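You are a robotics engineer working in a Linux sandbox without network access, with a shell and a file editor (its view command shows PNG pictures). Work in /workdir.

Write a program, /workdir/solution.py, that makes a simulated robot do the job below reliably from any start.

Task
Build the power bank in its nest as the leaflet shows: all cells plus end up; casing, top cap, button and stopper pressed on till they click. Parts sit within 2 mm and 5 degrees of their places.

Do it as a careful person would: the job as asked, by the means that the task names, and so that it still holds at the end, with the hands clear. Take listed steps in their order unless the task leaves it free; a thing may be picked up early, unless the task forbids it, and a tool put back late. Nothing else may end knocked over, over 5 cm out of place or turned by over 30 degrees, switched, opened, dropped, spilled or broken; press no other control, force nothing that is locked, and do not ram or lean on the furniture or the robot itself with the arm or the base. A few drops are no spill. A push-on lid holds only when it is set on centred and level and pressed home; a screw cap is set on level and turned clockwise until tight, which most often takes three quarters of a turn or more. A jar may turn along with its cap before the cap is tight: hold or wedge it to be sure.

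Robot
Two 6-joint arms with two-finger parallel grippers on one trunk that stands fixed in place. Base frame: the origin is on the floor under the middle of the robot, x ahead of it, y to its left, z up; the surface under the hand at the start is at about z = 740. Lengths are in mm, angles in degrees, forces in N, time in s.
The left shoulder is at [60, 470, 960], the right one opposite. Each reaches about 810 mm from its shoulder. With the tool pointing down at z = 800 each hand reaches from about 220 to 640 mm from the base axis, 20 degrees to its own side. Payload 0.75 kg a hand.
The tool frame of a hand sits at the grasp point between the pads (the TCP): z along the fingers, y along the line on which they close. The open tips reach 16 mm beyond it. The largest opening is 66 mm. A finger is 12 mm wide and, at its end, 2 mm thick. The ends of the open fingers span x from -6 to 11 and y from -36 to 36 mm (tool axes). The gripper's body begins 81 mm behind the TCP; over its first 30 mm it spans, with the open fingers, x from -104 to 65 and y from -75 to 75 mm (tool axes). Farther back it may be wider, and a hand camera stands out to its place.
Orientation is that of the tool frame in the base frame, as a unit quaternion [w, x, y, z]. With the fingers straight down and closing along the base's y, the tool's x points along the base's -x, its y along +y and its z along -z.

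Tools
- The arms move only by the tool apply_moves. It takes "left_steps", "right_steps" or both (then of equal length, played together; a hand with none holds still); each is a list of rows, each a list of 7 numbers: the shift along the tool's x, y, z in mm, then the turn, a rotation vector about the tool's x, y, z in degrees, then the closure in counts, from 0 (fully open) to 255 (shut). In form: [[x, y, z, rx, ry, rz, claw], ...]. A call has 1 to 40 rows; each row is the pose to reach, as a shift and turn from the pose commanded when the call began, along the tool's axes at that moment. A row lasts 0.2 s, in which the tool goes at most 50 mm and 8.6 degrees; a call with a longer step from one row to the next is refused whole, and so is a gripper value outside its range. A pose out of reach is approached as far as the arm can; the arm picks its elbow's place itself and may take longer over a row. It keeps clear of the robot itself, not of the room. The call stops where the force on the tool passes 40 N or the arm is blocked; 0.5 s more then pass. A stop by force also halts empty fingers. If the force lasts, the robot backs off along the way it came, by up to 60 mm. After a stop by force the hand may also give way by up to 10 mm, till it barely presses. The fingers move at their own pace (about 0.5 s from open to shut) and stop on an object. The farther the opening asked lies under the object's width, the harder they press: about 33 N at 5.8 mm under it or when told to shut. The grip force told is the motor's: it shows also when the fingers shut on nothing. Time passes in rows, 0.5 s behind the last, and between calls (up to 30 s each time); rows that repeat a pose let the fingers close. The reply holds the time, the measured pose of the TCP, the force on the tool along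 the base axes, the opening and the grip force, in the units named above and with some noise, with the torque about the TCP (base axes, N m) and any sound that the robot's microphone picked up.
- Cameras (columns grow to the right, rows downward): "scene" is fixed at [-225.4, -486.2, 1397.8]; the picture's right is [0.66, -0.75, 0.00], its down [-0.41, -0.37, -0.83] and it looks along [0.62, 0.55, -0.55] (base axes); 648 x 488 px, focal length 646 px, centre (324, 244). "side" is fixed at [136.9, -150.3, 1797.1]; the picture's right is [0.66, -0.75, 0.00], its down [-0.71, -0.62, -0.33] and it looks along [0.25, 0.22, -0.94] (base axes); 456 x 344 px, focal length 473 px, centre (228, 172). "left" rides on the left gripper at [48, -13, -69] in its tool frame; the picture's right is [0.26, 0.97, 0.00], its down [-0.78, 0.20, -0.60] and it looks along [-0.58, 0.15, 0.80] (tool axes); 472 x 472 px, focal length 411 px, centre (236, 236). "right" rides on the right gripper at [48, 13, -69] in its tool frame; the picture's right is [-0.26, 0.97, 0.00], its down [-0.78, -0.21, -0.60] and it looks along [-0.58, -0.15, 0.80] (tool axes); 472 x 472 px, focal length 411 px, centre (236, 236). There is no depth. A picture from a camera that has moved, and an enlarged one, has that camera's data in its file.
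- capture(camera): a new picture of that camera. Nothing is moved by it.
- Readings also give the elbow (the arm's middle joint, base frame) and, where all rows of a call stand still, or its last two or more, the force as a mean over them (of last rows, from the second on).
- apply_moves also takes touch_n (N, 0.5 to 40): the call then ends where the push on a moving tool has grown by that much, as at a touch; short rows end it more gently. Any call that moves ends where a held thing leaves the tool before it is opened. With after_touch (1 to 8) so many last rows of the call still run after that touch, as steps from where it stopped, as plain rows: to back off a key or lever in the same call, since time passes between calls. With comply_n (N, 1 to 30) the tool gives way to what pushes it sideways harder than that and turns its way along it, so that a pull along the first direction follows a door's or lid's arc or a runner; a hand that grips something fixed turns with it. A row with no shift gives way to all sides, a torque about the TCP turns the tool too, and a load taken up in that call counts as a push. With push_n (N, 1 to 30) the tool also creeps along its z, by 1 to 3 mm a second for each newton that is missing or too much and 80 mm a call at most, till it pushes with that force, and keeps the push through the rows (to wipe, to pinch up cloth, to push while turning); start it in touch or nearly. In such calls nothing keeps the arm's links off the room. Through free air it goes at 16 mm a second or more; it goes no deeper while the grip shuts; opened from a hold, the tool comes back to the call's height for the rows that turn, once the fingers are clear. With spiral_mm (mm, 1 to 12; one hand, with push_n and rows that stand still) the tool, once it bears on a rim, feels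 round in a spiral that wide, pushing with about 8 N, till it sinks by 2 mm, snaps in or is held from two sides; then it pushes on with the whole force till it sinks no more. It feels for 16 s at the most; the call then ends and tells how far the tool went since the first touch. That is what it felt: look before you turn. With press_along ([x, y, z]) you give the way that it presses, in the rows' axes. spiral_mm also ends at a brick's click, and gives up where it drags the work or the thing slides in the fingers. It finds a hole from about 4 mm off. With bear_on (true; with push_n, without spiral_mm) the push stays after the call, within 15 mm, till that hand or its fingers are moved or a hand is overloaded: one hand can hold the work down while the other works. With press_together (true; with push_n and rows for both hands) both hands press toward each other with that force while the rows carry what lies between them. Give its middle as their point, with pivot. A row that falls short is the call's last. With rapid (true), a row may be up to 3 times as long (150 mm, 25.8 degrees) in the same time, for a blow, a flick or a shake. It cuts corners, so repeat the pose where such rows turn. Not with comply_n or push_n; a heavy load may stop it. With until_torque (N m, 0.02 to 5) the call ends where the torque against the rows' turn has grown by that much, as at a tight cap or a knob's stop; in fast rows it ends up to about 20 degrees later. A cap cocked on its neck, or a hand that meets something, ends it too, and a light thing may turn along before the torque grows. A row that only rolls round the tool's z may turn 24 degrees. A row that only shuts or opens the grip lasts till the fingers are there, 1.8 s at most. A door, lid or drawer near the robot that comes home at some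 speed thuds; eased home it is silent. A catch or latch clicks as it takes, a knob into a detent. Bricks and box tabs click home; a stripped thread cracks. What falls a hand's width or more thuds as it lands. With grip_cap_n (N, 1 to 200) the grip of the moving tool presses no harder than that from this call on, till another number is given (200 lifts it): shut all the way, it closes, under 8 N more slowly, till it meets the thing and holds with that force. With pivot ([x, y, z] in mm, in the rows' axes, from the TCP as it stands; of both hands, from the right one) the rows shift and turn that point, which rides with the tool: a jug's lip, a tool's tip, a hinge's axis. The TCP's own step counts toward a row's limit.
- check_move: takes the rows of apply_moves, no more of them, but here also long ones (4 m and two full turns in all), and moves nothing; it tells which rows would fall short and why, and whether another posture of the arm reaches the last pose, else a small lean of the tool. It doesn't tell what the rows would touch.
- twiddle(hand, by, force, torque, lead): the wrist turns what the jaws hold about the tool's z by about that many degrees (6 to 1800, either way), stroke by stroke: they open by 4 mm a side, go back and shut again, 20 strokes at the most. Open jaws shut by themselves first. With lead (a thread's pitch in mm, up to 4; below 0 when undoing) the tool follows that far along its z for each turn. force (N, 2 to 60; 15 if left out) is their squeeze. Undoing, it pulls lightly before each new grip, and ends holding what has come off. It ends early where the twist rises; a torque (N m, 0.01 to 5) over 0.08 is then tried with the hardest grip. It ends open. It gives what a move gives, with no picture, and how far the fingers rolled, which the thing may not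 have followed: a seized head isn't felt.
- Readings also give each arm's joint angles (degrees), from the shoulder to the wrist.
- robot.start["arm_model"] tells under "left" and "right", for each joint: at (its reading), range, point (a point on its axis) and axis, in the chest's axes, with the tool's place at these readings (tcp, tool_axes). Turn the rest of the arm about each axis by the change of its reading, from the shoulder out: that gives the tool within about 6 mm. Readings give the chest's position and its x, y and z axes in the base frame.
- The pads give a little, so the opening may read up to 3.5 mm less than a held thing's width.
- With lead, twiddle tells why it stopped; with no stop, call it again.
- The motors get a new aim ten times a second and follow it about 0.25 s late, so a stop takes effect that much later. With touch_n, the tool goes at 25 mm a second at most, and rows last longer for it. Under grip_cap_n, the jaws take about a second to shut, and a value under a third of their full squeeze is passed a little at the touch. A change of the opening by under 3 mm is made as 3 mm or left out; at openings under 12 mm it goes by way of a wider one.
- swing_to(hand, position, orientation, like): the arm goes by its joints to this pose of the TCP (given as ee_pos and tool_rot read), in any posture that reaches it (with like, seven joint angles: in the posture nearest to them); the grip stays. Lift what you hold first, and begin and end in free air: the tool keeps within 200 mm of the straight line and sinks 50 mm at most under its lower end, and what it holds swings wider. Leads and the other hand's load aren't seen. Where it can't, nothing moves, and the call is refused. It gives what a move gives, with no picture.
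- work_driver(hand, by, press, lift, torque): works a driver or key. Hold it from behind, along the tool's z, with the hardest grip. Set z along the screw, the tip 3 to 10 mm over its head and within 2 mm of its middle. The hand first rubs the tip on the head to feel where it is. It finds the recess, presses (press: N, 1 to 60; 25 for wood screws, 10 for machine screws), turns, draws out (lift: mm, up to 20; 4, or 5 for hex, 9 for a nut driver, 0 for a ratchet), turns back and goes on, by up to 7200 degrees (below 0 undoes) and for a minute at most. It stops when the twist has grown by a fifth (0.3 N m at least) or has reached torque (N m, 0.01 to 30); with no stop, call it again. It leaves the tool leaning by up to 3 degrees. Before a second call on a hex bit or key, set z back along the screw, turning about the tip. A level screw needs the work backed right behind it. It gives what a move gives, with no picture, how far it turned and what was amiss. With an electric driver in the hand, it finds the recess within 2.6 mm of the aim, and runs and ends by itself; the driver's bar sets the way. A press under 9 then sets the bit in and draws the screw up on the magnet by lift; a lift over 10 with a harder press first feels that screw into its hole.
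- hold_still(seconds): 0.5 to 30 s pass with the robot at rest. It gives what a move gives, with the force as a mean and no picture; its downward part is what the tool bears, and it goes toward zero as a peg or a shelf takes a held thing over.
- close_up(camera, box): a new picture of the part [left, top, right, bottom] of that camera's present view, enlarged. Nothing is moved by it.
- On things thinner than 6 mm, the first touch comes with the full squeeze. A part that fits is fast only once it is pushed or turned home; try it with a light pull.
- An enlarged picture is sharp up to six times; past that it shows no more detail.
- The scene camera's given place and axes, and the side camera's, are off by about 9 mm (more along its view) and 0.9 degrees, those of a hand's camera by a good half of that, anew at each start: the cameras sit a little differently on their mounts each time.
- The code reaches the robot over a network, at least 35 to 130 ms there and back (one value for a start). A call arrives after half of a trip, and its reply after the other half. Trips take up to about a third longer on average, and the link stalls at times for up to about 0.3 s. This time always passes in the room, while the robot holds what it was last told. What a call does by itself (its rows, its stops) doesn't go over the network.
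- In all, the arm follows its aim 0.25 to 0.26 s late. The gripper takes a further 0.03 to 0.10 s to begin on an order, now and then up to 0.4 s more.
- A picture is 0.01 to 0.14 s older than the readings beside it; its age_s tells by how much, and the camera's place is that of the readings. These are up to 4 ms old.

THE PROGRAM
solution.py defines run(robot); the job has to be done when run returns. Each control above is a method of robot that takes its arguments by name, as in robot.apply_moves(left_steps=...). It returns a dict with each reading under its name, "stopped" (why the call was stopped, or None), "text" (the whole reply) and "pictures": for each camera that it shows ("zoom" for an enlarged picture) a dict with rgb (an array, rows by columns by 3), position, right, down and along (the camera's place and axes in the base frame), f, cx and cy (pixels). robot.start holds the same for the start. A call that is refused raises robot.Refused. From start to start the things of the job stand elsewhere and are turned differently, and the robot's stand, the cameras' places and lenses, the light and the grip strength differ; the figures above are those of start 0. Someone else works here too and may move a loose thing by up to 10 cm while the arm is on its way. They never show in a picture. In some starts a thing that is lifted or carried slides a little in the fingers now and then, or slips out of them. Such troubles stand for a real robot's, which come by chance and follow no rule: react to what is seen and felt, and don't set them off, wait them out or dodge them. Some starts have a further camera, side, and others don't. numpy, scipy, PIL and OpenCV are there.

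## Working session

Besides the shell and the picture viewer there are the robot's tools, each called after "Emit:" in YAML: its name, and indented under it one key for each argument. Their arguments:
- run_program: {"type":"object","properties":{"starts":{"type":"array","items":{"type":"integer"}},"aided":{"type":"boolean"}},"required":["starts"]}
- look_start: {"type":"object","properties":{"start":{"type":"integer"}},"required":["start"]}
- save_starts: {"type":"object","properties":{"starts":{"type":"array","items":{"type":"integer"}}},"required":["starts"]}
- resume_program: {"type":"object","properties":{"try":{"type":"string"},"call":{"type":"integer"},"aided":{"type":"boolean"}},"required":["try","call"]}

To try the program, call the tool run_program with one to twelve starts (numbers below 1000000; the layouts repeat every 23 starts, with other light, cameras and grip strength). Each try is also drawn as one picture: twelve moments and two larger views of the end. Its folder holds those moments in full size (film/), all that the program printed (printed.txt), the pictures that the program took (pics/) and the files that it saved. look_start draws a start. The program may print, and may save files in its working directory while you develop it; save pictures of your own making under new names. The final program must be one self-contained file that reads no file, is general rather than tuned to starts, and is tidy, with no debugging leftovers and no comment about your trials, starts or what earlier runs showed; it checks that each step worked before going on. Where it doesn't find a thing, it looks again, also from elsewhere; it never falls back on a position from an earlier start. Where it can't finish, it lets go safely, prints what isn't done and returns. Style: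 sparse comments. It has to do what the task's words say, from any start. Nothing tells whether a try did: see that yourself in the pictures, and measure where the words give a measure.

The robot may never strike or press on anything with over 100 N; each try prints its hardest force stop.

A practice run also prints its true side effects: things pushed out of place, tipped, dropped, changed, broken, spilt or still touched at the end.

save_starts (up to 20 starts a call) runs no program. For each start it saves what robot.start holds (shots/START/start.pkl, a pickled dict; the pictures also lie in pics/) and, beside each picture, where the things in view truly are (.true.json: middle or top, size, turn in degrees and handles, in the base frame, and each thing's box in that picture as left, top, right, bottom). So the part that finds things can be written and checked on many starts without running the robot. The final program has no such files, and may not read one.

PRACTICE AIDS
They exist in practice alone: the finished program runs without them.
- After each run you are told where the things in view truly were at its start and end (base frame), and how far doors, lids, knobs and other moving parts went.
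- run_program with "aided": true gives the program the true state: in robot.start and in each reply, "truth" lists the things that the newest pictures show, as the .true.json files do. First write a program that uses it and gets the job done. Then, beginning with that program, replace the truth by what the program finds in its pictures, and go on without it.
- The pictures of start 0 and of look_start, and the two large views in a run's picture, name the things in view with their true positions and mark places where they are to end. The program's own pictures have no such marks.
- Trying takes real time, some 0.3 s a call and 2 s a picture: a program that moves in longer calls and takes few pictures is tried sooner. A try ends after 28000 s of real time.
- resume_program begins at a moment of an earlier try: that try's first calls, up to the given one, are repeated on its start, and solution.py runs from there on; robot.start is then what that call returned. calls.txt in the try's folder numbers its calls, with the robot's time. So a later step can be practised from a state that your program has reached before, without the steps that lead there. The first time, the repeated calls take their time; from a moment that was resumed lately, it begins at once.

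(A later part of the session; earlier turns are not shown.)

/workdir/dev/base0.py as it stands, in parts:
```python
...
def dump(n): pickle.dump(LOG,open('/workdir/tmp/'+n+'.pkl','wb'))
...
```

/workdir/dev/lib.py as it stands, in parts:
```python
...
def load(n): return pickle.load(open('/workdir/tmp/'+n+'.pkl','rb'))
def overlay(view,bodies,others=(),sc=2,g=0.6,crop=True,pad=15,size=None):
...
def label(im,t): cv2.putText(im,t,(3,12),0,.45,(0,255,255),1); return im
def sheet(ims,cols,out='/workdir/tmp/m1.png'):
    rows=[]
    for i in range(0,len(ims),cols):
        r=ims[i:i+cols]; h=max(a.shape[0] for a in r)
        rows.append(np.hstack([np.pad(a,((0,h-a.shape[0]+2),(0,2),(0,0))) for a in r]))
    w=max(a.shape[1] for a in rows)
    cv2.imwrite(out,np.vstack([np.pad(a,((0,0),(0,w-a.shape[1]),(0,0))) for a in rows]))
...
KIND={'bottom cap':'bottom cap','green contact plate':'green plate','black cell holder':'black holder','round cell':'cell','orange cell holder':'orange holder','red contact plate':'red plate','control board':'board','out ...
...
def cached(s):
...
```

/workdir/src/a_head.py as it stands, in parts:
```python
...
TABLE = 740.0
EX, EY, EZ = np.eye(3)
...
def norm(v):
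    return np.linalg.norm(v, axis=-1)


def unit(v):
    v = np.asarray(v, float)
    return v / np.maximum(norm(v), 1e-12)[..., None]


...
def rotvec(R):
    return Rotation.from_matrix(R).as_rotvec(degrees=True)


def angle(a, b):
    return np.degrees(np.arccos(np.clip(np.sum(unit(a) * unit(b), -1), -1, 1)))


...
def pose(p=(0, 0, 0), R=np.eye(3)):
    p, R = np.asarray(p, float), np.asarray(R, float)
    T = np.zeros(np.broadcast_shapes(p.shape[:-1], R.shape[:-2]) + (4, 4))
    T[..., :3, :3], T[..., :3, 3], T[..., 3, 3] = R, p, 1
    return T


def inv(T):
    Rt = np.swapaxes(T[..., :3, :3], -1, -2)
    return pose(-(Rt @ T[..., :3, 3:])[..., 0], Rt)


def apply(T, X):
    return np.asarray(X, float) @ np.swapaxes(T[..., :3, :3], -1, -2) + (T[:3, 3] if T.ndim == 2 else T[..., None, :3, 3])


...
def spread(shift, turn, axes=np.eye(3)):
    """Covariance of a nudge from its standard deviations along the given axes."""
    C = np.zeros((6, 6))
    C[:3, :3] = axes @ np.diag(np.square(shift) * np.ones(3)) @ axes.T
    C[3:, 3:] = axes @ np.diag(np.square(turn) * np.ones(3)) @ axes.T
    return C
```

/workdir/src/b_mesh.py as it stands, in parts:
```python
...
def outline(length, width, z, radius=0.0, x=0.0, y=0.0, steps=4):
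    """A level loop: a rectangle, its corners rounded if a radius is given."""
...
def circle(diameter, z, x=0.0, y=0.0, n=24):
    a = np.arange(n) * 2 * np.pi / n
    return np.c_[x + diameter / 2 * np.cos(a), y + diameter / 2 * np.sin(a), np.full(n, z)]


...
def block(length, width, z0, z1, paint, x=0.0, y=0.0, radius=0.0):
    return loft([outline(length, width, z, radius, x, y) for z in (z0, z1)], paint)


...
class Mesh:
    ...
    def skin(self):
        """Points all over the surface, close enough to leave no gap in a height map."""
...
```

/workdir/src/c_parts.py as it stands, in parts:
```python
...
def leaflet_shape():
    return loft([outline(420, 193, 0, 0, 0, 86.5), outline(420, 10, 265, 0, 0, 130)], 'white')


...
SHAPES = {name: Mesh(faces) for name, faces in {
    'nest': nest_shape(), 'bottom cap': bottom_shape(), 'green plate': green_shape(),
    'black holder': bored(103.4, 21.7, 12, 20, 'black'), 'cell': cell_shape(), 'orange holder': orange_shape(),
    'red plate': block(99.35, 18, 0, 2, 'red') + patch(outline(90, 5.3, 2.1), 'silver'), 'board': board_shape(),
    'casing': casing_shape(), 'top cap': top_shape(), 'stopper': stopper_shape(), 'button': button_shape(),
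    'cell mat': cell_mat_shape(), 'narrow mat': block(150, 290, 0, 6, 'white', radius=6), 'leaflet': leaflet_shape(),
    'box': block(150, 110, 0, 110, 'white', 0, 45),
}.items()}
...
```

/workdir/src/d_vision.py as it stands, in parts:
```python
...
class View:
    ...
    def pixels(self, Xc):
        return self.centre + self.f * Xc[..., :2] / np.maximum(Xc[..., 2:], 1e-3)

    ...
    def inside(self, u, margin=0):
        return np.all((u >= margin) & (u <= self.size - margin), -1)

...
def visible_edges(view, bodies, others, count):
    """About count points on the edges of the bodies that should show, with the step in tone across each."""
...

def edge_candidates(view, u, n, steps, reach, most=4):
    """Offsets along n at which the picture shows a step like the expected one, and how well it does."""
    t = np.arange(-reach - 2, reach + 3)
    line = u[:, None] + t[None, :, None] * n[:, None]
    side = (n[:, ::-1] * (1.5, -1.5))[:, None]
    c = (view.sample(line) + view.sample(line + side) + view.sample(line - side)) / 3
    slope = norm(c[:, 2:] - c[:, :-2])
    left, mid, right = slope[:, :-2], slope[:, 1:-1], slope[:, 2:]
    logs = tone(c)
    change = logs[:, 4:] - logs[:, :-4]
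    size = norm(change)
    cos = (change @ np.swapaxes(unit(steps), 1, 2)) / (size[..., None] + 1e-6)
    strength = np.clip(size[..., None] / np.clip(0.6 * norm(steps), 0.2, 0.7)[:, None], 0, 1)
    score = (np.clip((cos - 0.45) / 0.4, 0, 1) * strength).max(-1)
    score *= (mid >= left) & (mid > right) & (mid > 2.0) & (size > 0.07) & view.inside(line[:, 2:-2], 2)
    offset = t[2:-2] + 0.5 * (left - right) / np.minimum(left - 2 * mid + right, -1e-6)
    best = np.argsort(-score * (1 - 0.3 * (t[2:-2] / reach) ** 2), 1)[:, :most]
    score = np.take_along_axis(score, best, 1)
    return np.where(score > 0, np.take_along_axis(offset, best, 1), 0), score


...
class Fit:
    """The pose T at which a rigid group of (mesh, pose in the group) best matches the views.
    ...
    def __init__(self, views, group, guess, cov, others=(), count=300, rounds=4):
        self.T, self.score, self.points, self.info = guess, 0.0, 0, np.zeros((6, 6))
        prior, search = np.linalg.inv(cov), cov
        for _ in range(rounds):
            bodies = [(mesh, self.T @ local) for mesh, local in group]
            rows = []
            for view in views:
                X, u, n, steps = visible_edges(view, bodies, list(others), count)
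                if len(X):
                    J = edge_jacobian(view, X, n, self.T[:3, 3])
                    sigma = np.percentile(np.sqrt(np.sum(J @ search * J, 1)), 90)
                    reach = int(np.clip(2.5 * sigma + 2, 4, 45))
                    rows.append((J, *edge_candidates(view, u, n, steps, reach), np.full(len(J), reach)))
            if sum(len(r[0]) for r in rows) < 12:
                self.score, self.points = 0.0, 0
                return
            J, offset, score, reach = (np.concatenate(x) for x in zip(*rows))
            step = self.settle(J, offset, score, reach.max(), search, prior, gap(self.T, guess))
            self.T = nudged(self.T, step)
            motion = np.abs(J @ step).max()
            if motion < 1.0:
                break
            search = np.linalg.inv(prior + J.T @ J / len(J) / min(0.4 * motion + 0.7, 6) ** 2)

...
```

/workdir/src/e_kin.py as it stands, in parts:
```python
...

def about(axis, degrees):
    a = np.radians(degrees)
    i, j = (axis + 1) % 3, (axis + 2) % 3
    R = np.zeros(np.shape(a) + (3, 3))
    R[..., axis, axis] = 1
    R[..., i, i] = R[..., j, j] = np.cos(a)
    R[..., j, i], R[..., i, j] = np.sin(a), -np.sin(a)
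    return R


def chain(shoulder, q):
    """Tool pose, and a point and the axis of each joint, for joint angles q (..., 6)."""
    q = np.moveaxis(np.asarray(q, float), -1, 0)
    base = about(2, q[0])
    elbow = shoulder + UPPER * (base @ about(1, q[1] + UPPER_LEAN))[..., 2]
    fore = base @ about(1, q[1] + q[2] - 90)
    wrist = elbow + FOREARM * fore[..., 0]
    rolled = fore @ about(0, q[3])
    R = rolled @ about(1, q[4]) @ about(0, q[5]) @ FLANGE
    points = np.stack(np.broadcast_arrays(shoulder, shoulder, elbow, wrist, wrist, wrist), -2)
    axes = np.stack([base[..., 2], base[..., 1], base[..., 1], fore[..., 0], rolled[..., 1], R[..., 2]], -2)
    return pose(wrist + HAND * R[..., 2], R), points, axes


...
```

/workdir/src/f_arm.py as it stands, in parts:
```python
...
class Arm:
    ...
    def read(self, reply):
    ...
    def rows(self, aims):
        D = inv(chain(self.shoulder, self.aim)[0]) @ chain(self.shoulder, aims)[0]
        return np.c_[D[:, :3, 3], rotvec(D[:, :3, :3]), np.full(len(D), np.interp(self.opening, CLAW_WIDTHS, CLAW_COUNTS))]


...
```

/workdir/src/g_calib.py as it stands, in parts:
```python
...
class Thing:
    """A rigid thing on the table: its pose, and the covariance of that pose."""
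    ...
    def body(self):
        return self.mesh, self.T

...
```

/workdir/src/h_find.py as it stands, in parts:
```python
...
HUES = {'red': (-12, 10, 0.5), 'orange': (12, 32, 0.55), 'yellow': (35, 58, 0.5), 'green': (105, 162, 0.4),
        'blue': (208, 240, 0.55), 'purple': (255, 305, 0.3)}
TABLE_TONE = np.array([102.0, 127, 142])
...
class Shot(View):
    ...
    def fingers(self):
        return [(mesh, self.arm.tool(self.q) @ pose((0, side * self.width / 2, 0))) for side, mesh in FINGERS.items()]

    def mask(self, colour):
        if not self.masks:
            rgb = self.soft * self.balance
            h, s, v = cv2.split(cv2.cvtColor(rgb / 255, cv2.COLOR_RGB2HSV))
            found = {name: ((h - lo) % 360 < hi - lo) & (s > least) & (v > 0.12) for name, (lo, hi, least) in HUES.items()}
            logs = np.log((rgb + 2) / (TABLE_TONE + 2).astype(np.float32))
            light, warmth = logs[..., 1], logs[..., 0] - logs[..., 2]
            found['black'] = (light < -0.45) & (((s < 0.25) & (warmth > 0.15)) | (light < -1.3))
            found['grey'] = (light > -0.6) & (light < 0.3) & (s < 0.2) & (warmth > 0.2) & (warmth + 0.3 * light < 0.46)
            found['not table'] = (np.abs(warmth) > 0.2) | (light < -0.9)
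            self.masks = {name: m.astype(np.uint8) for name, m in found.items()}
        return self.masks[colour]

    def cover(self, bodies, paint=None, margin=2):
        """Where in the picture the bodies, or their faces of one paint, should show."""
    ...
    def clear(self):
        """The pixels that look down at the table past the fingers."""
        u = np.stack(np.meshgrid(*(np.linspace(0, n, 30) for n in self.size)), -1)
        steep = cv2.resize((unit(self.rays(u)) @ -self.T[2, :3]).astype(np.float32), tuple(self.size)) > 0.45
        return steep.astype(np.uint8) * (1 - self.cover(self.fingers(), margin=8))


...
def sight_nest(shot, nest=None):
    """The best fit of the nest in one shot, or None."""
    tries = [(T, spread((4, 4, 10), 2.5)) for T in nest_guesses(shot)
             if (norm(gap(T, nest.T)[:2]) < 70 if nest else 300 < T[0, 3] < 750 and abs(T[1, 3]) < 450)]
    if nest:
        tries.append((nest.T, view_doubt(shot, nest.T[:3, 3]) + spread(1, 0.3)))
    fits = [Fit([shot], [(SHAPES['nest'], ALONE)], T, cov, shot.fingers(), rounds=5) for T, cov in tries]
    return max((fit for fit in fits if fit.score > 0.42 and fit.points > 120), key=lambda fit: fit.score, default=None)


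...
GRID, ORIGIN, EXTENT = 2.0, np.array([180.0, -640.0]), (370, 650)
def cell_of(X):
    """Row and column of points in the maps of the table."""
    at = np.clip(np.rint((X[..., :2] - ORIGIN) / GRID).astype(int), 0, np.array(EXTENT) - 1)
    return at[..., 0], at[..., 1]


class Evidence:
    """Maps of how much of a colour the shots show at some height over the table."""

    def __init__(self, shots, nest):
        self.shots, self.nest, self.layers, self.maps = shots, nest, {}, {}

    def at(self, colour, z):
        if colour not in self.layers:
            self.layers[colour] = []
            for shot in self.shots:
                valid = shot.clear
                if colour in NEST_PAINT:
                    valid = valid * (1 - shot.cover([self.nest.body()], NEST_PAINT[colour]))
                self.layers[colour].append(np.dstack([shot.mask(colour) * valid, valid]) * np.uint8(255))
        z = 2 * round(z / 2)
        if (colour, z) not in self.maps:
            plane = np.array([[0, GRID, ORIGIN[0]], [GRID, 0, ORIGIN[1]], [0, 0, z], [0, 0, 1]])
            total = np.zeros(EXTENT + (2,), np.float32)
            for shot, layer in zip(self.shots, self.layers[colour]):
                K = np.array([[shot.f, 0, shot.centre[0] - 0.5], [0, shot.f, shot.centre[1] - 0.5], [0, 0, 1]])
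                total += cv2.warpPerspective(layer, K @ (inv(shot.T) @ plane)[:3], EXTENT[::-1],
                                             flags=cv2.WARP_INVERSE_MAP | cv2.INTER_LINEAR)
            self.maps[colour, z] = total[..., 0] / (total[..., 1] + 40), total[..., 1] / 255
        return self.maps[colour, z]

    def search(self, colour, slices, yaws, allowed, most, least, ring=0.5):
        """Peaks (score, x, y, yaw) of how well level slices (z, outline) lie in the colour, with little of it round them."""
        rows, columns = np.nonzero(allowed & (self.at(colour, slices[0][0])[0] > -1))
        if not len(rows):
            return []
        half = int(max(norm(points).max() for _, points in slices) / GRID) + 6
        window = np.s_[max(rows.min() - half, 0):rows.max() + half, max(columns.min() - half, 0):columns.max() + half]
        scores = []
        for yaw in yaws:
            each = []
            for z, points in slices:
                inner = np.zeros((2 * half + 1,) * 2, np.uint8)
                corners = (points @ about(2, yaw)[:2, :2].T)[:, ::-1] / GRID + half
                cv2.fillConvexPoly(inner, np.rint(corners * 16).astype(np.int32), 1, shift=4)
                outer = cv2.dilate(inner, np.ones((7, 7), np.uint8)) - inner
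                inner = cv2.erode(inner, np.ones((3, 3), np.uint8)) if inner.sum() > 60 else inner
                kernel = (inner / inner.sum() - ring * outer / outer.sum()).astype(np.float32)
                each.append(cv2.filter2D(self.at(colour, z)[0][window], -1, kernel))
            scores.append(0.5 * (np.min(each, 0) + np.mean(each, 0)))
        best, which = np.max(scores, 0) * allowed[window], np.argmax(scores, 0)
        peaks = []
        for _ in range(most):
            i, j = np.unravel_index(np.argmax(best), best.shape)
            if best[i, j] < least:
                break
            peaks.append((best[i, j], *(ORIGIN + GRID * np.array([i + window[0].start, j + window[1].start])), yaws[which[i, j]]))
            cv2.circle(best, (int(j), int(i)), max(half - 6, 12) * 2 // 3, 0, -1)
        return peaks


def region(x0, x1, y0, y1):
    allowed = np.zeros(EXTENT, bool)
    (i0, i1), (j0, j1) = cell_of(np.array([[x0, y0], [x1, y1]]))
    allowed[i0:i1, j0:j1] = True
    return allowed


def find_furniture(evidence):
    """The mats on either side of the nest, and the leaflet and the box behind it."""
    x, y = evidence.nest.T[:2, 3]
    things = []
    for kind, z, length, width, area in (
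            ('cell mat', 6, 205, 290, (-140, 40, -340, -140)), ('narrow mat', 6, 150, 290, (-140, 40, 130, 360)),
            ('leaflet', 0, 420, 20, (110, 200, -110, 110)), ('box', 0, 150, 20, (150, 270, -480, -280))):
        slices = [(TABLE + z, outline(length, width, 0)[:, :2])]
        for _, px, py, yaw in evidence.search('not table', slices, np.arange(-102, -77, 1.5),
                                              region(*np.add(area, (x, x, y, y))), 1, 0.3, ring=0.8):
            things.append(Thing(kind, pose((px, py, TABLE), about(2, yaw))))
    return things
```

View /workdir/tmp/m1.png

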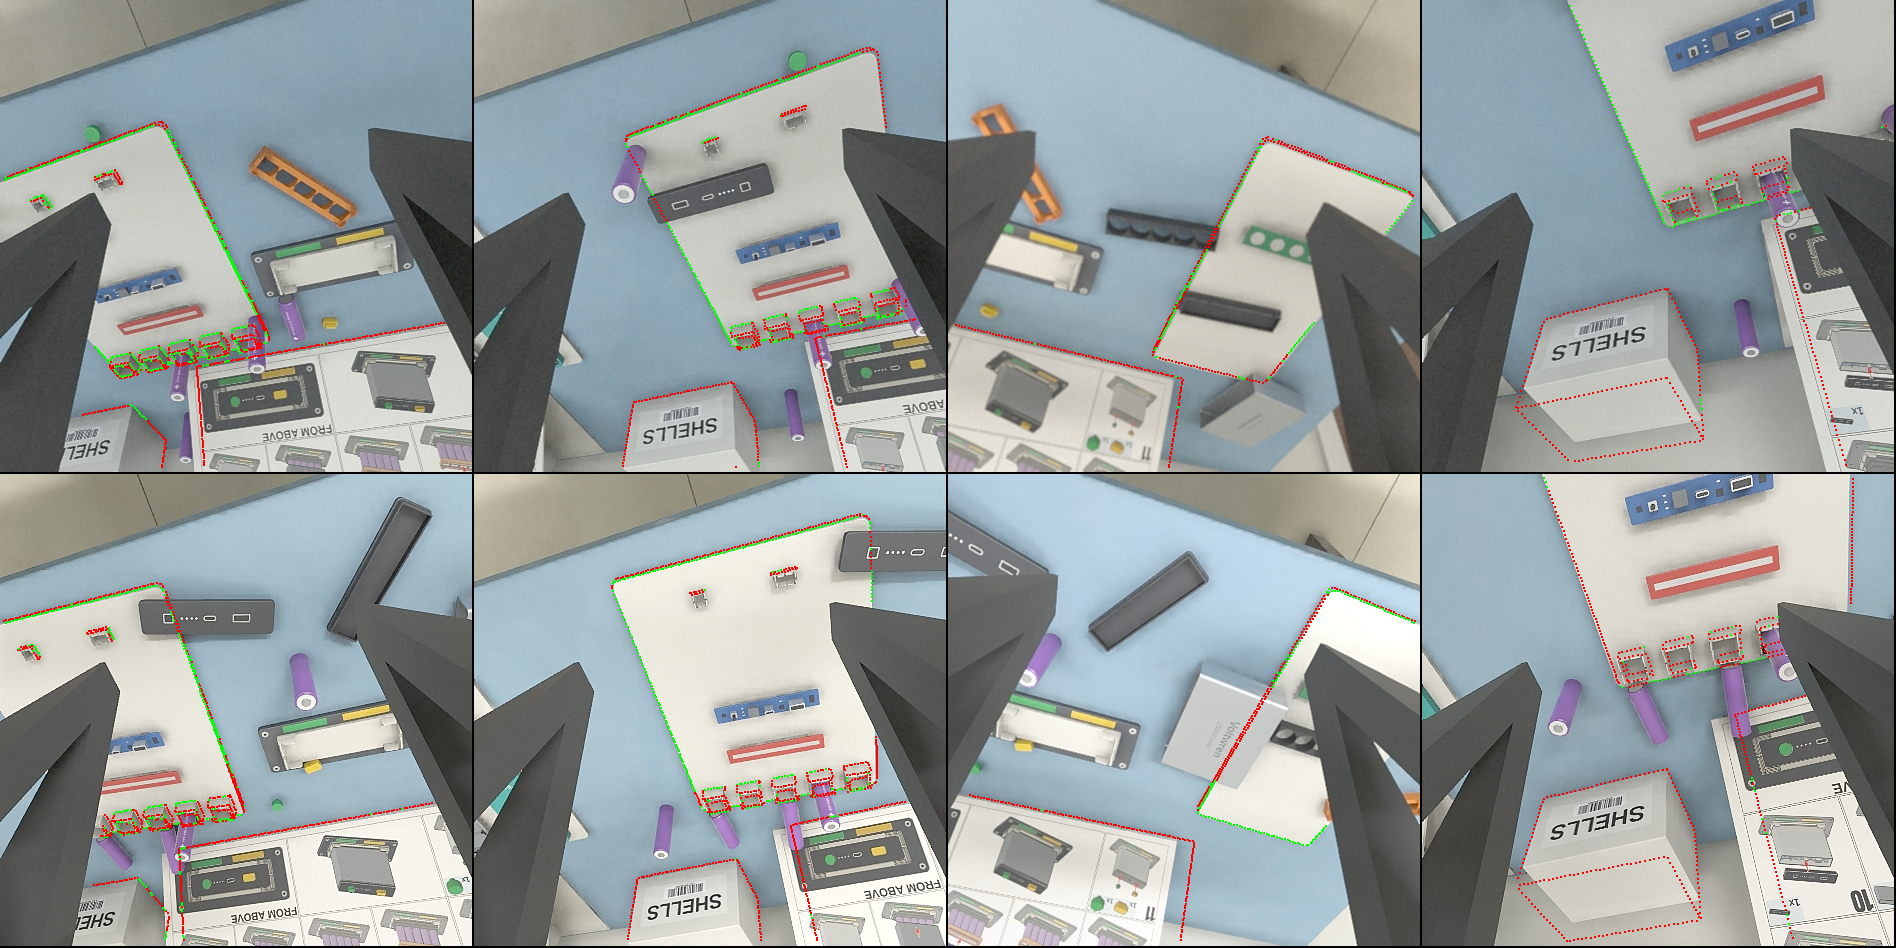

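```bash
cd /workdir; python3 - <<'E'
s=open('/workdir/src/c_parts.py').read()
s=s.replace("outline(420, 193, 0, 0, 0, 86.5), outline(420, 10, 265, 0, 0, 130)","outline(440, 193, 0, 0, 0, 86.5), outline(440, 10, 265, 0, 0, 130)").replace("block(150, 110, 0, 110, 'white', 0, 45)","block(154, 110, 0, 95, 'white', 0, 45)")
s+='''
UPRIGHT, OVER, ON_SIDE = np.eye(3), about(0, 180), about(0, 90)
HALF_TURN = about(2, 180)


class Kind:
    """A kind of part: its colour, the ways it can lie (with how likely each is), and what turns leave it the same."""

    def __init__(self, colour, rests=(), twins=(HALF_TURN,), count=1, is_round=False):
        self.colour, self.rests, self.count, self.is_round = colour, [(UPRIGHT, 1.0), *rests], count, is_round
        self.twins = [UPRIGHT, *twins]


KINDS = {
    'bottom cap': Kind('black'), 'green plate': Kind('green'), 'black holder': Kind('black'),
    'cell': Kind('purple', [(OVER, 0.9), (ON_SIDE, 1.0), (about(0, 45), 0.9)], (), 5, True),
    'orange holder': Kind('orange'), 'red plate': Kind('red'), 'board': Kind('blue', twins=()),
    'casing': Kind('grey', [(ON_SIDE, 1.0)], (HALF_TURN, OVER, OVER @ HALF_TURN)), 'top cap': Kind('black', twins=()),
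    'stopper': Kind('yellow', [(OVER, 1.0), (about(0, 115), 0.95), (about(0, 62), 0.95)]),
    'button': Kind('green', [(OVER, 1.0), (ON_SIDE, 0.95), (about(0, 55), 0.95)], (), 1, True),
}
'''
s=s.replace("(about(0, 115), 0.95)","(ON_SIDE, 0.95)")
open('/workdir/src/c_parts.py','w').write(s)
# move about() into the head
k=open('/workdir/src/e_kin.py').read(); a=k.index("def about"); b=k.index("def chain")
ab=k[a:b]; open('/workdir/src/e_kin.py','w').write(k[:a]+k[b:])
h=open('/workdir/src/a_head.py').read(); open('/workdir/src/a_head.py','w').write(h.replace("def angle(",ab+"def angle("))
s=open('/workdir/src/h_find.py').read()
s=s.replace("np.arange(-102, -77, 1.5)","np.arange(-114, -65, 1.5)")
s=s.replace("""        rows, columns = np.nonzero(allowed & (self.at(colour, slices[0][0])[0] > -1))
""","""        rows, columns = np.nonzero(allowed & (self.at(colour, slices[0][0])[0] > least))
""")
s=s.replace("""        half = int(max(norm(points).max() for _, points in slices) / GRID) + 6
        window = np.s_[max(rows.min() - half, 0):rows.max() + half, max(columns.min() - half, 0):columns.max() + half]
""","""        half = int(max(norm(points).max() for _, points in slices) / GRID) + 6
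        window = np.s_[max(rows.min() - half - 8, 0):rows.max() + half + 8,
                       max(columns.min() - half - 8, 0):columns.max() + half + 8]
""")
s+='''

def height_map(bodies, floor=TABLE):
    heights = np.full(EXTENT, floor, np.float32)
    for mesh, T in bodies:
        X = apply(T, mesh.skin)
        np.maximum.at(heights, cell_of(X), X[:, 2].astype(np.float32))
    return heights


def resting(mesh, R, x, y, ground):
    """The pose with rotation R, the middle over (x, y) and the lowest point on the ground."""
    middle = R @ (mesh.lo + mesh.hi) / 2
    return pose((x - middle[0], y - middle[1], ground - (mesh.tri @ R[2]).min()), R)


def apart(kind, A, B):
    """The angle between two rotations of a part, twins counted as the same."""
    if KINDS[kind].is_round:
        return angle(A[:, 2], B[:, 2])
    return min(norm(rotvec(A @ twin @ B.T)) for twin in KINDS[kind].twins)


def centred(mesh):
    return pose((mesh.lo + mesh.hi) / 2)


def best_shots(shots, mesh, T, most):
    """The shots that show most of a body, and that from near."""
    X = apply(T, mesh.skin[::len(mesh.skin) // 40])
    worth = []
    for shot in shots:
        Xc = apply(inv(shot.T), X)
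        u = shot.pixels(Xc)
        shown = shot.inside(u, 2) & (Xc[:, 2] > 20)
        share = shot.clear[u[shown, 1].astype(int), u[shown, 0].astype(int)].sum() / len(X)
        worth.append(share ** 2 / Xc[:, 2].mean() if share > 0.25 else 0)
    return [shots[k] for k in np.argsort(worth)[::-1][:most] if worth[k] > 0]


def fit_part(shots, mesh, T, cov, others=(), **options):
    """A fit about the body's middle, so that doubt about its turn does not move it."""
    M = centred(mesh)
    fit = Fit(shots, [(mesh, inv(M))], T @ M, cov, others, **options)
    fit.T = fit.T @ inv(M)
    return fit


def find_parts(evidence, furniture, kinds, allowed):
    """Candidates (worth, thing) for the kinds of part, the best first."""
    ground = height_map([thing.body() for thing in furniture if 'mat' in thing.kind], TABLE)
    hiding = [thing.body() for thing in furniture if thing.kind in ('nest', 'cell mat')]
    found = []
    for name in kinds:
        kind, mesh = KINDS[name], SHAPES[name]
        for rest, likely in kind.rests:
            X = apply(resting(mesh, rest, 0, 0, 0), mesh.skin)
            top = X[:, 2].max()
            raised = 13 if name in ('green plate', 'red plate', 'board') else 3
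            levels = (0.3, 0.85) if top > 16 else (0.6,)
            slices = [(TABLE + raised + top * level,
                       cv2.convexHull(X[np.abs(X[:, 2] - top * level) < max(top / 8, 5), :2].astype(np.float32))[:, 0])
                      for level in levels]
            spins = apart(name, rest, about(2, 90) @ rest) > 1
            yaws = np.arange(0, 360 if 0.1 < abs(rest[2, 2]) < 0.9 else 180, 30 if max(mesh.hi) < 20 else 7.5) if spins else [0]
            for match, x, y, yaw in evidence.search(kind.colour, slices, yaws, allowed, kind.count + 3, 0.25):
                R = about(2, yaw) @ rest
                turns = [R] + [HALF_TURN @ R] * int(apart(name, R, HALF_TURN @ R) > 179)
                for R in turns:
                    floor = np.median(ground[cell_of(apply(resting(mesh, R, x, y, 0), mesh.skin[::50]))])
                    T = resting(mesh, R, x, y, min(floor, TABLE + 6) + (7 if raised > 3 else 1))
                    shots = best_shots(evidence.shots, mesh, T, 4)
                    fit = fit_part(shots, mesh, T, spread((2.5, 2.5, 3), 4 if max(mesh.hi) > 20 else 8), hiding, count=120)
                    found.append((likely * fit.score * match ** 0.5, Thing(name, fit.T)))
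                    found[-1][1].note = match, fit.score, fit.points
    return sorted(found, key=lambda f: -f[0])


def choose_parts(candidates, wanted, present=()):
    """The best candidates that do not take up the same room, as many of each kind as wanted."""
    chosen = []
    for worth, thing in candidates:
        if worth > 0.15 and sum(t.kind == thing.kind for t in chosen) < wanted[thing.kind] and not any(
                KINDS[t.kind].colour == KINDS[thing.kind].colour and overlapping(t, thing) for t in [*chosen, *present]):
            chosen.append(thing)
    return chosen


def overlapping(a, b):
    for one, other in ((a, b), (b, a)):
        X = apply(inv(other.T) @ one.T, one.mesh.skin[::20])
        if np.all((X > other.mesh.lo - (0, 0, 4)) & (X < other.mesh.hi + (0, 0, 4)), 1).mean() > 0.2:
            return True
    return False


def work_area(nest, furniture):
    """Where the parts of this job can lie: on the table, off the leaflet and the next station."""
    x, y = nest.T[:2, 3]
    behind = height_map([thing.body() for thing in furniture if thing.kind in ('leaflet', 'box')]) > TABLE + 20
    return region(x - 270, x + 340, y - 485, y + 460) & ~behind
'''
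s=s.replace("""    for shot in shots:
        Xc = apply(inv(shot.T), X)""","""    for shot in shots:
        Xc = apply(inv(shot.T), X)""")
open('/workdir/src/h_find.py','w').write(s)
# fingers hide things in each shot
s=open('/workdir/src/d_vision.py').read()
s=s.replace("visible_edges(view, bodies, list(others), count)","visible_edges(view, bodies, [*others, *view.fingers()], count)")
open('/workdir/src/d_vision.py','w').write(s)
s=open('/workdir/src/h_find.py').read()
s=s.replace("T, cov, shot.fingers(), rounds=5)","T, cov, rounds=5)")
open('/workdir/src/h_find.py','w').write(s)
E
cat > dev/t24.py <<'E'
exec(open('/workdir/dev/lib.py').read())
for s in (map(int,sys.argv[1:]) if len(sys.argv)>1 else range(23)):
    A,S,T,nest=cached(s); t0=time.time(); E=Evidence(S,nest); F=find_furniture(E)+[nest]
    C=find_parts(E,F,KINDS,work_area(nest,F)); P=choose_parts(C,{k:v.count for k,v in KINDS.items()}); out=[]; W={id(t):w for w,t in C}
    pickle.dump([(p.kind,p.T) for p in P+F],open('/workdir/tmp/det%d.pkl'%s,'wb'))
    T=[t for t in T if t['name'] in KIND]
    M=[(p,min([t for t in T if KIND[t['name']]==p.kind],key=lambda t:norm(p.middle()-t['centre']),default=None)) for p in P]
    off=np.median([p.middle()-t['centre'] for p,t in M if t],0); used=[]
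    for p,t in M:
        if t is None: out.append('%s?(%d,%d)'%(p.kind,*p.middle()[:2])); continue
        e=p.middle()-t['centre']-off; tl=angle(p.T[:3,2],EZ); dy=(np.degrees(np.arctan2(p.T[1,0],p.T[0,0]))-t['yaw']+180)%360-180
        if len(KINDS[p.kind].twins)>1: dy=(dy+90)%180-90
        if KINDS[p.kind].is_round: dy=0
        if norm(e)<25: used.append(id(t))
        if norm(e)>4.5 or abs(tl-t['tilt'])>8 or abs(dy)>8 or W[id(p)]<.25: out.append('%s e(%d,%d,%d) tilt %d/%d dy %d w%.2f m%.2f f%.2f'%(p.kind,*e,tl,t['tilt'],dy,W[id(p)],*p.note[:2]))
    out+=['MISS %s %s T%d'%(KIND[t['name']],t['centre'],t['tilt']) for t in T if id(t) not in used]
    print(s,'%.0fs n%d'%(time.time()-t0,len(C)),' | '.join(out),flush=True)
E
export OMP_NUM_THREADS=1 OPENBLAS_NUM_THREADS=1; (timeout 550 python3 dev/t24.py 0 1 2 3 4 5 6 7 8 9 10 11 > tmp/a.txt 2>&1 & timeout 550 python3 dev/t24.py 12 13 14 15 16 17 18 19 20 21 22 > tmp/b.txt 2>&1; wait); cat tmp/a.txt tmp/b.txt
```

```text
0 8s n102 green plate e(5,1,0) tilt 1/0 dy 0 w0.59 m0.47 f0.85 | top cap e(-6,-1,-1) tilt 1/0 dy 0 w0.42 m0.84 f0.46 | orange holder e(6,1,0) tilt 1/0 dy 0 w0.40 m0.49 f0.57 | casing e(5,-2,0) tilt 93/93 dy 0 w0.36 m0.70 f0.43 | cell e(-6,-3,0) tilt 0/0 dy 0 w0.29 m0.66 f0.36 | board e(-1,0,0) tilt 1/0 dy 0 w0.24 m0.37 f0.39 | cell e(-4,-2,-1) tilt 89/90 dy 0 w0.17 m0.72 f0.20
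1 8s n102 casing e(9,-2,1) tilt 95/96 dy 1 w0.26 m0.69 f0.31 | board e(0,-13,0) tilt 8/0 dy 0 w0.16 m0.41 f0.25
2 7s n100 casing e(0,0,0) tilt 90/90 dy 0 w0.22 m0.65 f0.28 | board e(0,-12,0) tilt 5/0 dy -179 w0.16 m0.38 f0.25
3 8s n105 button e(0,0,0) tilt 53/0 dy 0 w0.46 m0.66 f0.59 | board e(0,-13,0) tilt 2/0 dy 179 w0.19 m0.46 f0.28 | MISS casing [323.0, 277.0, 760.0] T90
4 8s n106 casing e(11,0,-9) tilt 87/90 dy 3 w0.20 m0.67 f0.25 | cell e(-1,0,0) tilt 90/90 dy 0 w0.20 m0.75 f0.23
5 8s n104 board e(-1,-11,0) tilt 7/0 dy 179 w0.19 m0.41 f0.29
6 7s n99 stopper e(0,0,2) tilt 159/90 dy 0 w0.39 m0.71 f0.47 | board e(-1,-14,0) tilt 2/0 dy 0 w0.20 m0.46 f0.29 | casing e(7,4,-9) tilt 85/85 dy 0 w0.20 m0.71 f0.23
7 8s n106 cell e(0,0,0) tilt 41/41 dy 0 w0.21 m0.74 f0.27 | board e(1,-8,-4) tilt 10/0 dy 0 w0.21 m0.46 f0.30 | MISS black holder [323.0, 76.0, 746.0] T0 | MISS casing [526.0, 163.0, 754.0] T90
8 8s n106 board e(0,-12,-1) tilt 9/0 dy 179 w0.24 m0.52 f0.33 | cell e(0,0,-2) tilt 95/90 dy 0 w0.23 m0.70 f0.28 | MISS casing [634.0, 295.0, 758.0] T89
9 7s n101 board e(0,14,-1) tilt 2/0 dy 179 w0.20 m0.46 f0.30 | casing e(11,-3,1) tilt 88/90 dy -1 w0.18 m0.69 f0.22
10 7s n104 casing e(-2,0,0) tilt 94/85 dy 1 w0.26 m0.62 f0.33 | board e(1,5,1) tilt 1/0 dy 0 w0.20 m0.40 f0.31
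11 8s n100 board e(-2,-13,0) tilt 5/0 dy 0 w0.19 m0.43 f0.28 | MISS casing [668.0, 400.0, 754.0] T90
12 7s n91 cell e(-1,0,5) tilt 0/0 dy 0 w0.58 m0.69 f0.70 | cell e(-2,0,5) tilt 0/0 dy 0 w0.54 m0.58 f0.70 | orange holder e(0,0,0) tilt 2/20 dy 1 w0.17 m0.77 f0.19 | black holder e(350,-429,0) tilt 3/0 dy 1 w0.16 m0.71 f0.18 | MISS black holder [456.0, 200.0, 746.0] T0 | MISS board [502.0, -145.0, 758.0] T0
13 8s n102 board e(0,-12,0) tilt 7/0 dy 179 w0.18 m0.36 f0.31
14 8s n106 cell e(-4,-1,0) tilt 0/0 dy 0 w0.55 m0.72 f0.64 | orange holder e(4,0,0) tilt 3/5 dy 0 w0.30 m0.57 f0.39 | MISS black holder [417.0, 230.0, 752.0] T0 | MISS cell [608.0, -254.0, 759.0] T72
15 7s n104 stopper e(0,0,-5) tilt 3/180 dy 0 w0.51 m0.61 f0.65 | red plate e(4,0,-5) tilt 2/0 dy 0 w0.32 m0.48 f0.47 | cell e(2,1,-8) tilt 89/90 dy 0 w0.24 m0.68 f0.29 | board e(1,-12,-2) tilt 9/0 dy 179 w0.19 m0.55 f0.25 | MISS casing [579.0, 484.0, 760.0] T88
16 7s n103 MISS casing [532.0, 115.0, 758.0] T93
17 7s n106 button e(0,0,-4) tilt 0/180 dy 0 w0.50 m0.56 f0.67 | stopper e(-1,0,-1) tilt 6/59 dy 4 w0.32 m0.71 f0.38 | board e(0,-12,-2) tilt 18/0 dy -179 w0.21 m0.45 f0.31
18 8s n106 bottom cap e(1,0,0) tilt 5/16 dy 0 w0.32 m0.87 f0.34 | board e(-2,-20,0) tilt 5/0 dy 0 w0.24 m0.57 f0.32
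19 8s n103 board e(0,-16,-1) tilt 12/0 dy 0 w0.23 m0.54 f0.31
20 7s n104 casing e(7,7,0) tilt 89/90 dy -2 w0.23 m0.67 f0.29 | cell e(-1,0,0) tilt 91/90 dy 0 w0.21 m0.67 f0.26 | board e(0,-16,0) tilt 3/0 dy 179 w0.21 m0.38 f0.33
21 7s n107 board e(1,-12,-1) tilt 2/0 dy 0 w0.19 m0.34 f0.32 | MISS black holder [310.0, 105.0, 746.0] T0
22 7s n99 cell e(-1,0,4) tilt 0/0 dy 0 w0.61 m0.76 f0.70 | casing e(0,0,0) tilt 90/90 dy 0 w0.20 m0.58 f0.27 | board e(0,-11,0) tilt 1/0 dy -179 w0.18 m0.45 f0.27
```

```bash
cd /workdir; cat > dev/t25.py <<'E'
exec(open('/workdir/dev/lib.py').read())
ims=[]
for s,k,R in ((4,'cell',ON_SIDE),(7,'black holder',UPRIGHT),(14,'black holder',UPRIGHT),(3,'casing',ON_SIDE),(16,'casing',ON_SIDE),(2,'board',UPRIGHT)):
    A,S,T,nest=cached(s)
    t=[t for t in T if KIND.get(t['name'])==k and (t['tilt']>45)==(R is ON_SIDE)][0]; best=None
    D=[(kk,X) for kk,X in pickle.load(open('/workdir/tmp/det%d.pkl'%s,'rb')) if kk=='red plate'][0][1]; off=D[:3,3]-[u for u in T if u['name']=='red contact plate'][0]['centre']; off[2]=0
    for y in (0,90,180,270):
        m=SHAPES[k]; G=pose(t['centre']+off,about(2,t['yaw']+y)@R)@inv(centred(m)); V=best_shots(S,m,G,4)
        f=fit_part(V,m,G,spread(2,3),count=120)
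        if best is None or f.score>best.score: best=f;BV=V
    for v in BV: ims.append(label(overlay(v,[(m,best.T)],v.fingers(),size=300),'%d %s %.2f'%(s,k,best.score)))
sheet(ims,6)
E
export OMP_NUM_THREADS=1 OPENBLAS_NUM_THREADS=1; timeout 500 python3 dev/t25.py
```

```text
(no output)
```

View /workdir/tmp/m1.png

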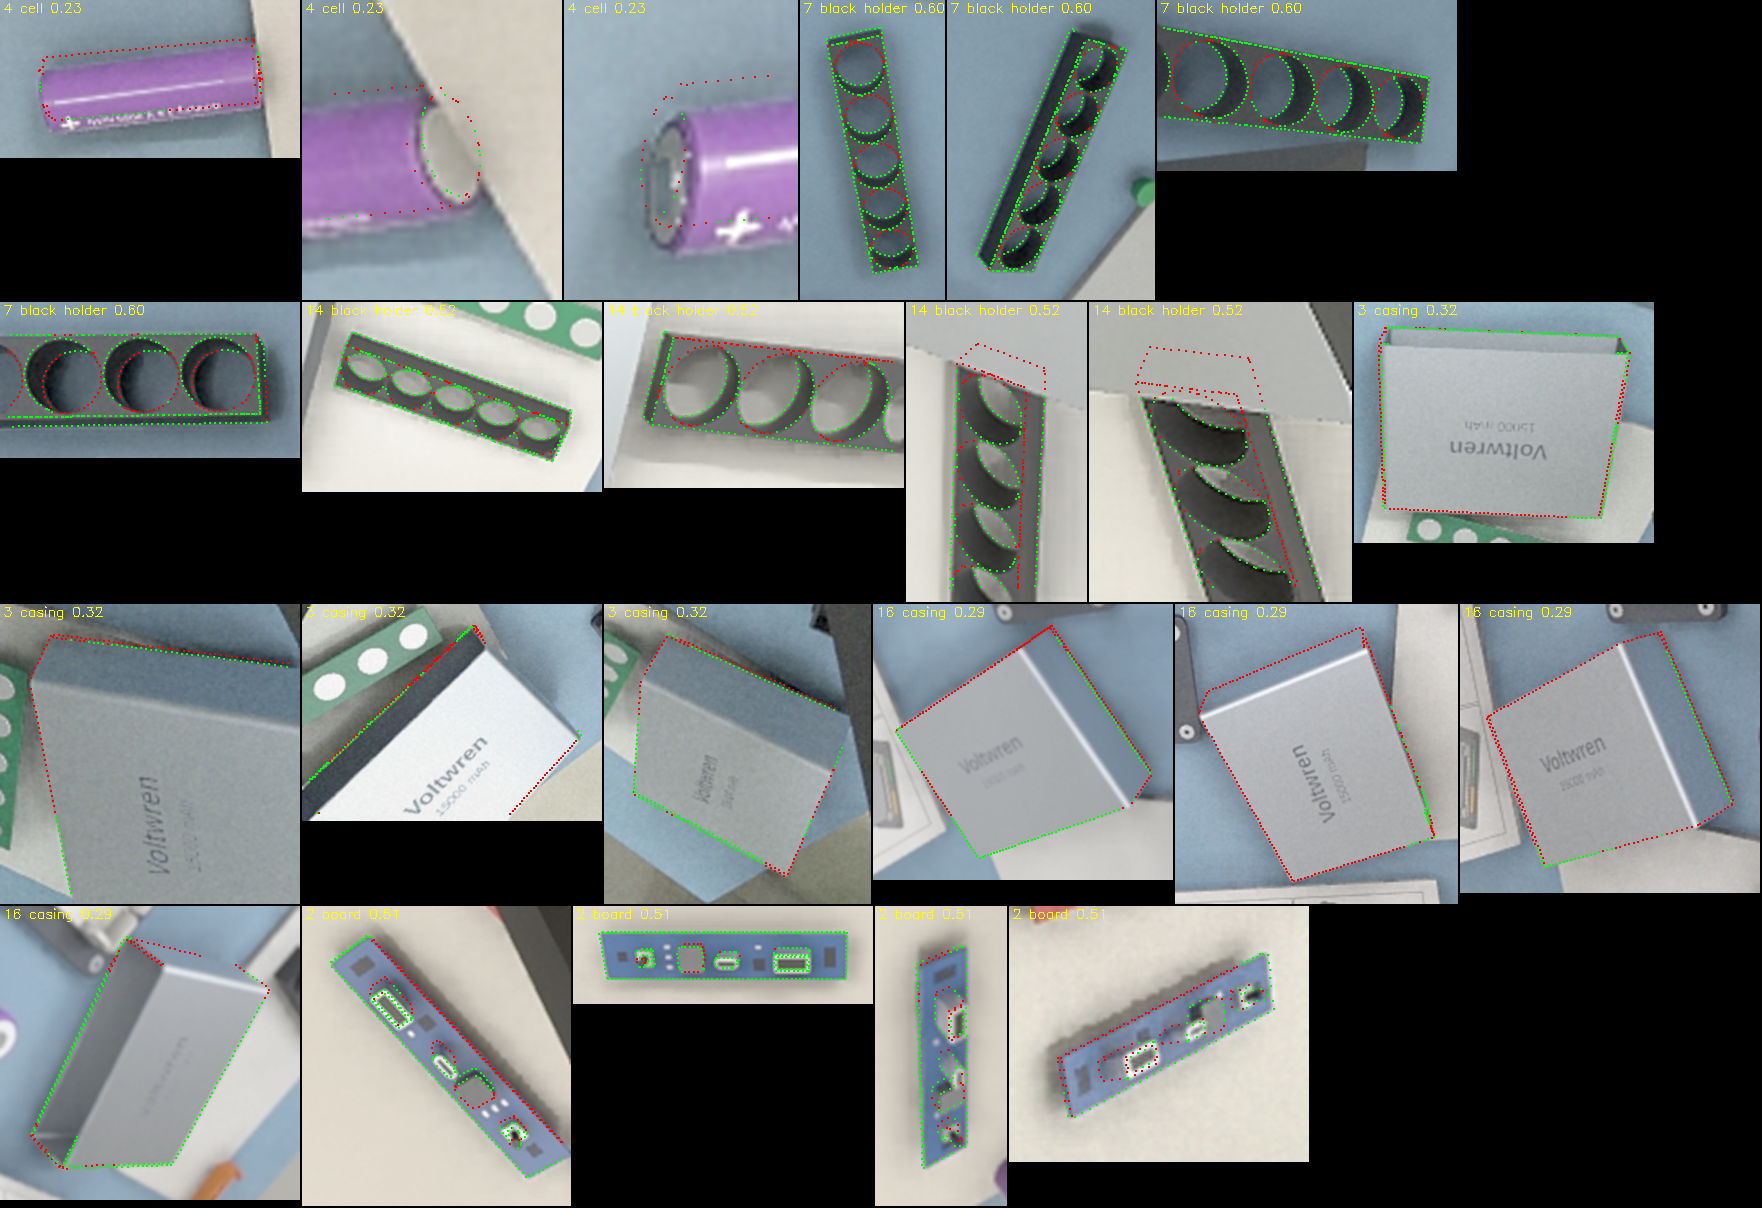

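```bash
cd /workdir; python3 - <<'E'
s=open('/workdir/src/d_vision.py').read()
old=s[s.index("    size = norm(change)\n"):s.index("    offset = t[2:-2]")]
new='''    score = np.maximum(likeness(change, steps, 0.07), likeness(hue(change), hue(steps), 0.05, 0.17))
    score *= (mid >= left) & (mid > right) & (mid > 2.0) & view.inside(line[:, 2:-2], 2)
'''
s=s.replace(old,new)
s=s.replace('''def edge_candidates(''','''def hue(step):
    return step - step.mean(-1, keepdims=True)


def likeness(change, steps, noise, least=0.0):
    size, expected = norm(change)[..., None], norm(steps)[:, None]
    cos = (change @ np.swapaxes(unit(steps), 1, 2)) / (size + 1e-6)
    strength = np.clip(size / np.clip(0.6 * expected, 3 * noise, 10 * noise), 0, 1) * (size > noise) * (expected > least)
    return (np.clip((cos - 0.45) / 0.4, 0, 1) * strength).max(-1)


def edge_candidates(''')
open('/workdir/src/d_vision.py','w').write(s)
s=open('/workdir/src/h_find.py').read()
s=s.replace("'blue': (208, 240, 0.55)","'blue': (213, 240, 0.42)")
s=s.replace("""            found['not table']""","""            found['bright'] = (light > 0) & (s < 0.2) & (warmth > 0.2)
            found['not table']""")
s=s.replace("""        self.shots, self.nest, self.layers, self.maps = shots, nest, {}, {}""","""        self.shots, self.nest, self.furniture, self.layers, self.maps = shots, nest, furniture, {}, {}""").replace("def __init__(self, shots, nest):","def __init__(self, shots, nest, furniture=()):")
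s=s.replace("""                valid = shot.clear
""","""                valid, mask = shot.clear, shot.mask(colour)
                if colour == 'grey':
                    mask = mask | shot.mask('bright') * (1 - shot.cover([thing.body() for thing in self.furniture], margin=3))
""").replace("np.dstack([shot.mask(colour) * valid, valid])","np.dstack([mask * valid, valid])")
s=s.replace("def search(self, colour, slices, yaws, allowed, most, least, ring=0.5):","def search(self, colour, slices, yaws, allowed, most, least, ring=0.5, holes=1):")
s=s.replace("""        scores = []
        for yaw in yaws:
            each = []
            for z, points in slices:""","""        maps = [cv2.morphologyEx(self.at(colour, z)[0][window], cv2.MORPH_CLOSE, np.ones((holes, holes))) for z, _ in slices]
        scores = []
        for yaw in yaws:
            each = []
            for shown, (_, points) in zip(maps, slices):""").replace("cv2.filter2D(self.at(colour, z)[0][window], -1, kernel)","cv2.filter2D(shown, -1, kernel)")
s=s.replace("""        rows, columns = np.nonzero(allowed & (self.at(colour, slices[0][0])[0] > least))""","""        rows, columns = np.nonzero(allowed & (self.at(colour, slices[0][0])[0] > least))""")
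s=s.replace("def find_parts(evidence, furniture, kinds, allowed):","def find_parts(evidence, kinds, allowed):").replace("""    ground = height_map([thing.body() for thing in furniture if 'mat' in thing.kind], TABLE)
    hiding = [thing.body() for thing in furniture if""","""    ground = height_map([thing.body() for thing in evidence.furniture if 'mat' in thing.kind], TABLE)
    hiding = [thing.body() for thing in evidence.furniture if""")
s=s.replace("""evidence.search(kind.colour, slices, yaws, allowed, kind.count + 3, 0.25):""","""evidence.search(kind.colour, slices, yaws, allowed, kind.count + 5, 0.25,
                                                    holes=7 if max(mesh.hi) > 45 and top < 16 else 1):""")
s=s.replace("""spread((2.5, 2.5, 3), 4 if max(mesh.hi) > 20 else 8), hiding, count=120)""","""cov, hiding, count=120, rounds=5)""")
s=s.replace("""                    shots = best_shots(""","""                    cov = spread((5, 2.5, 3), (7, 3, 3), about(2, yaw)) if mesh.hi[0] > 45 else spread(2.5, 7)
                    shots = best_shots(""")
open('/workdir/src/h_find.py','w').write(s)
s=open('/workdir/dev/t24.py').read()
s=s.replace("C=find_parts(E,F,KINDS","E.furniture=F; C=find_parts(E,KINDS").replace("norm(e)>4.5","norm(e)>7")
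open('/workdir/dev/t24.py','w').write(s)
E
cat > dev/all.sh <<'E'
#!/bin/bash
cd /workdir; export OMP_NUM_THREADS=1 OPENBLAS_NUM_THREADS=1
(timeout 560 python3 $1 0 1 2 3 4 5 6 7 8 9 10 11 > tmp/a.txt 2>&1 & timeout 560 python3 $1 12 13 14 15 16 17 18 19 20 21 22 > tmp/b.txt 2>&1; wait); cat tmp/a.txt tmp/b.txt
E
chmod +x dev/all.sh; dev/all.sh dev/t24.py
```

```text
0 12s n139 board e(-1,-9,0) tilt 0/0 dy 179 w0.23 m0.51 f0.32
1 11s n136 
2 10s n137 board e(0,0,0) tilt 3/0 dy -179 w0.33 m0.50 f0.46
3 11s n139 MISS casing [323.0, 277.0, 760.0] T90
4 11s n144 board e(0,-10,0) tilt 1/0 dy 179 w0.25 m0.58 f0.33 | casing e(12,10,-11) tilt 87/90 dy 0 w0.23 m0.67 f0.28
5 12s n146 board e(0,0,0) tilt 4/0 dy 179 w0.33 m0.53 f0.46
6 11s n133 stopper e(0,0,2) tilt 159/90 dy 0 w0.43 m0.71 f0.51
7 11s n142 
8 11s n143 stopper e(0,0,-4) tilt 8/180 dy 0 w0.49 m0.68 f0.59
9 10s n138 casing e(12,-2,0) tilt 88/90 dy -1 w0.20 m0.68 f0.25
10 10s n144 casing e(-2,0,0) tilt 94/85 dy 1 w0.37 m0.67 f0.46 | board e(1,0,1) tilt 3/0 dy -179 w0.34 m0.57 f0.45
11 11s n130 board e(-1,0,0) tilt 3/0 dy 179 w0.37 m0.55 f0.50
12 10s n131 
13 11s n142 
14 11s n143 
15 11s n135 stopper e(0,0,-5) tilt 2/180 dy 1 w0.51 m0.61 f0.66 | button e(0,0,2) tilt 48/0 dy 0 w0.40 m0.79 f0.48 | board e(1,-9,-2) tilt 11/0 dy 179 w0.24 m0.72 f0.28 | casing e(16,4,-3) tilt 100/88 dy 0 w0.17 m0.66 f0.21
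16 11s n140 casing e(155,-549,27) tilt 18/93 dy 68 w0.20 m0.53 f0.28 | MISS casing [532.0, 115.0, 758.0] T93
17 10s n138 button e(0,0,-4) tilt 0/180 dy 0 w0.56 m0.56 f0.75 | stopper e(-1,0,0) tilt 4/59 dy 4 w0.36 m0.71 f0.43
18 11s n147 board e(-1,-9,0) tilt 5/0 dy 179 w0.33 m0.72 f0.39 | bottom cap e(1,0,0) tilt 5/16 dy 0 w0.30 m0.87 f0.33
19 11s n140 
20 10s n139 
21 11s n147 board e(1,-8,0) tilt 1/0 dy -179 w0.29 m0.59 f0.38
22 9s n128 board e(0,-9,0) tilt 1/0 dy -179 w0.26 m0.60 f0.33
```

```bash
cd /workdir; cat > dev/t26.py <<'E'
exec(open('/workdir/dev/lib.py').read())
ims=[]
for s,k,col,z in ((22,'control board','blue',760),(21,'control board','blue',760),(3,'outer casing','grey',752),(16,'outer casing','grey',752),(9,'outer casing','grey',752),(15,'outer casing','grey',752)):
    A,S,T,nest=cached(s); E=Evidence(S,nest); E.furniture=find_furniture(E)+[nest]
    t=[t for t in T if t['name']==k][0]; i,j=cell_of(np.array(t['centre'],float))
    for zz in (z,z+15 if col=='grey' else 754):
        m=np.pad(E.at(col,zz)[0],60)[i:i+120,j:j+120]; im=cv2.cvtColor(cv2.resize((m*255).astype(np.uint8),(300,300),interpolation=0),cv2.COLOR_GRAY2BGR); cv2.circle(im,(150,150),2,(0,0,255),-1)
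        ims.append(label(im,'%d %s %d'%(s,col,zz)))
    P=pose(t['centre'])
    v=best_shots(S,SHAPES['cell'],P,1)[0]; im=v.rgb[...,::-1].copy(); im[v.mask(col)>0]=im[v.mask(col)>0]//2+np.array([0,0,120],np.uint8); ims.append(cv2.resize(im,(300,300)))
sheet(ims,6)
E
export OMP_NUM_THREADS=1 OPENBLAS_NUM_THREADS=1; timeout 500 python3 dev/t26.py
```

```text
(no output)
```

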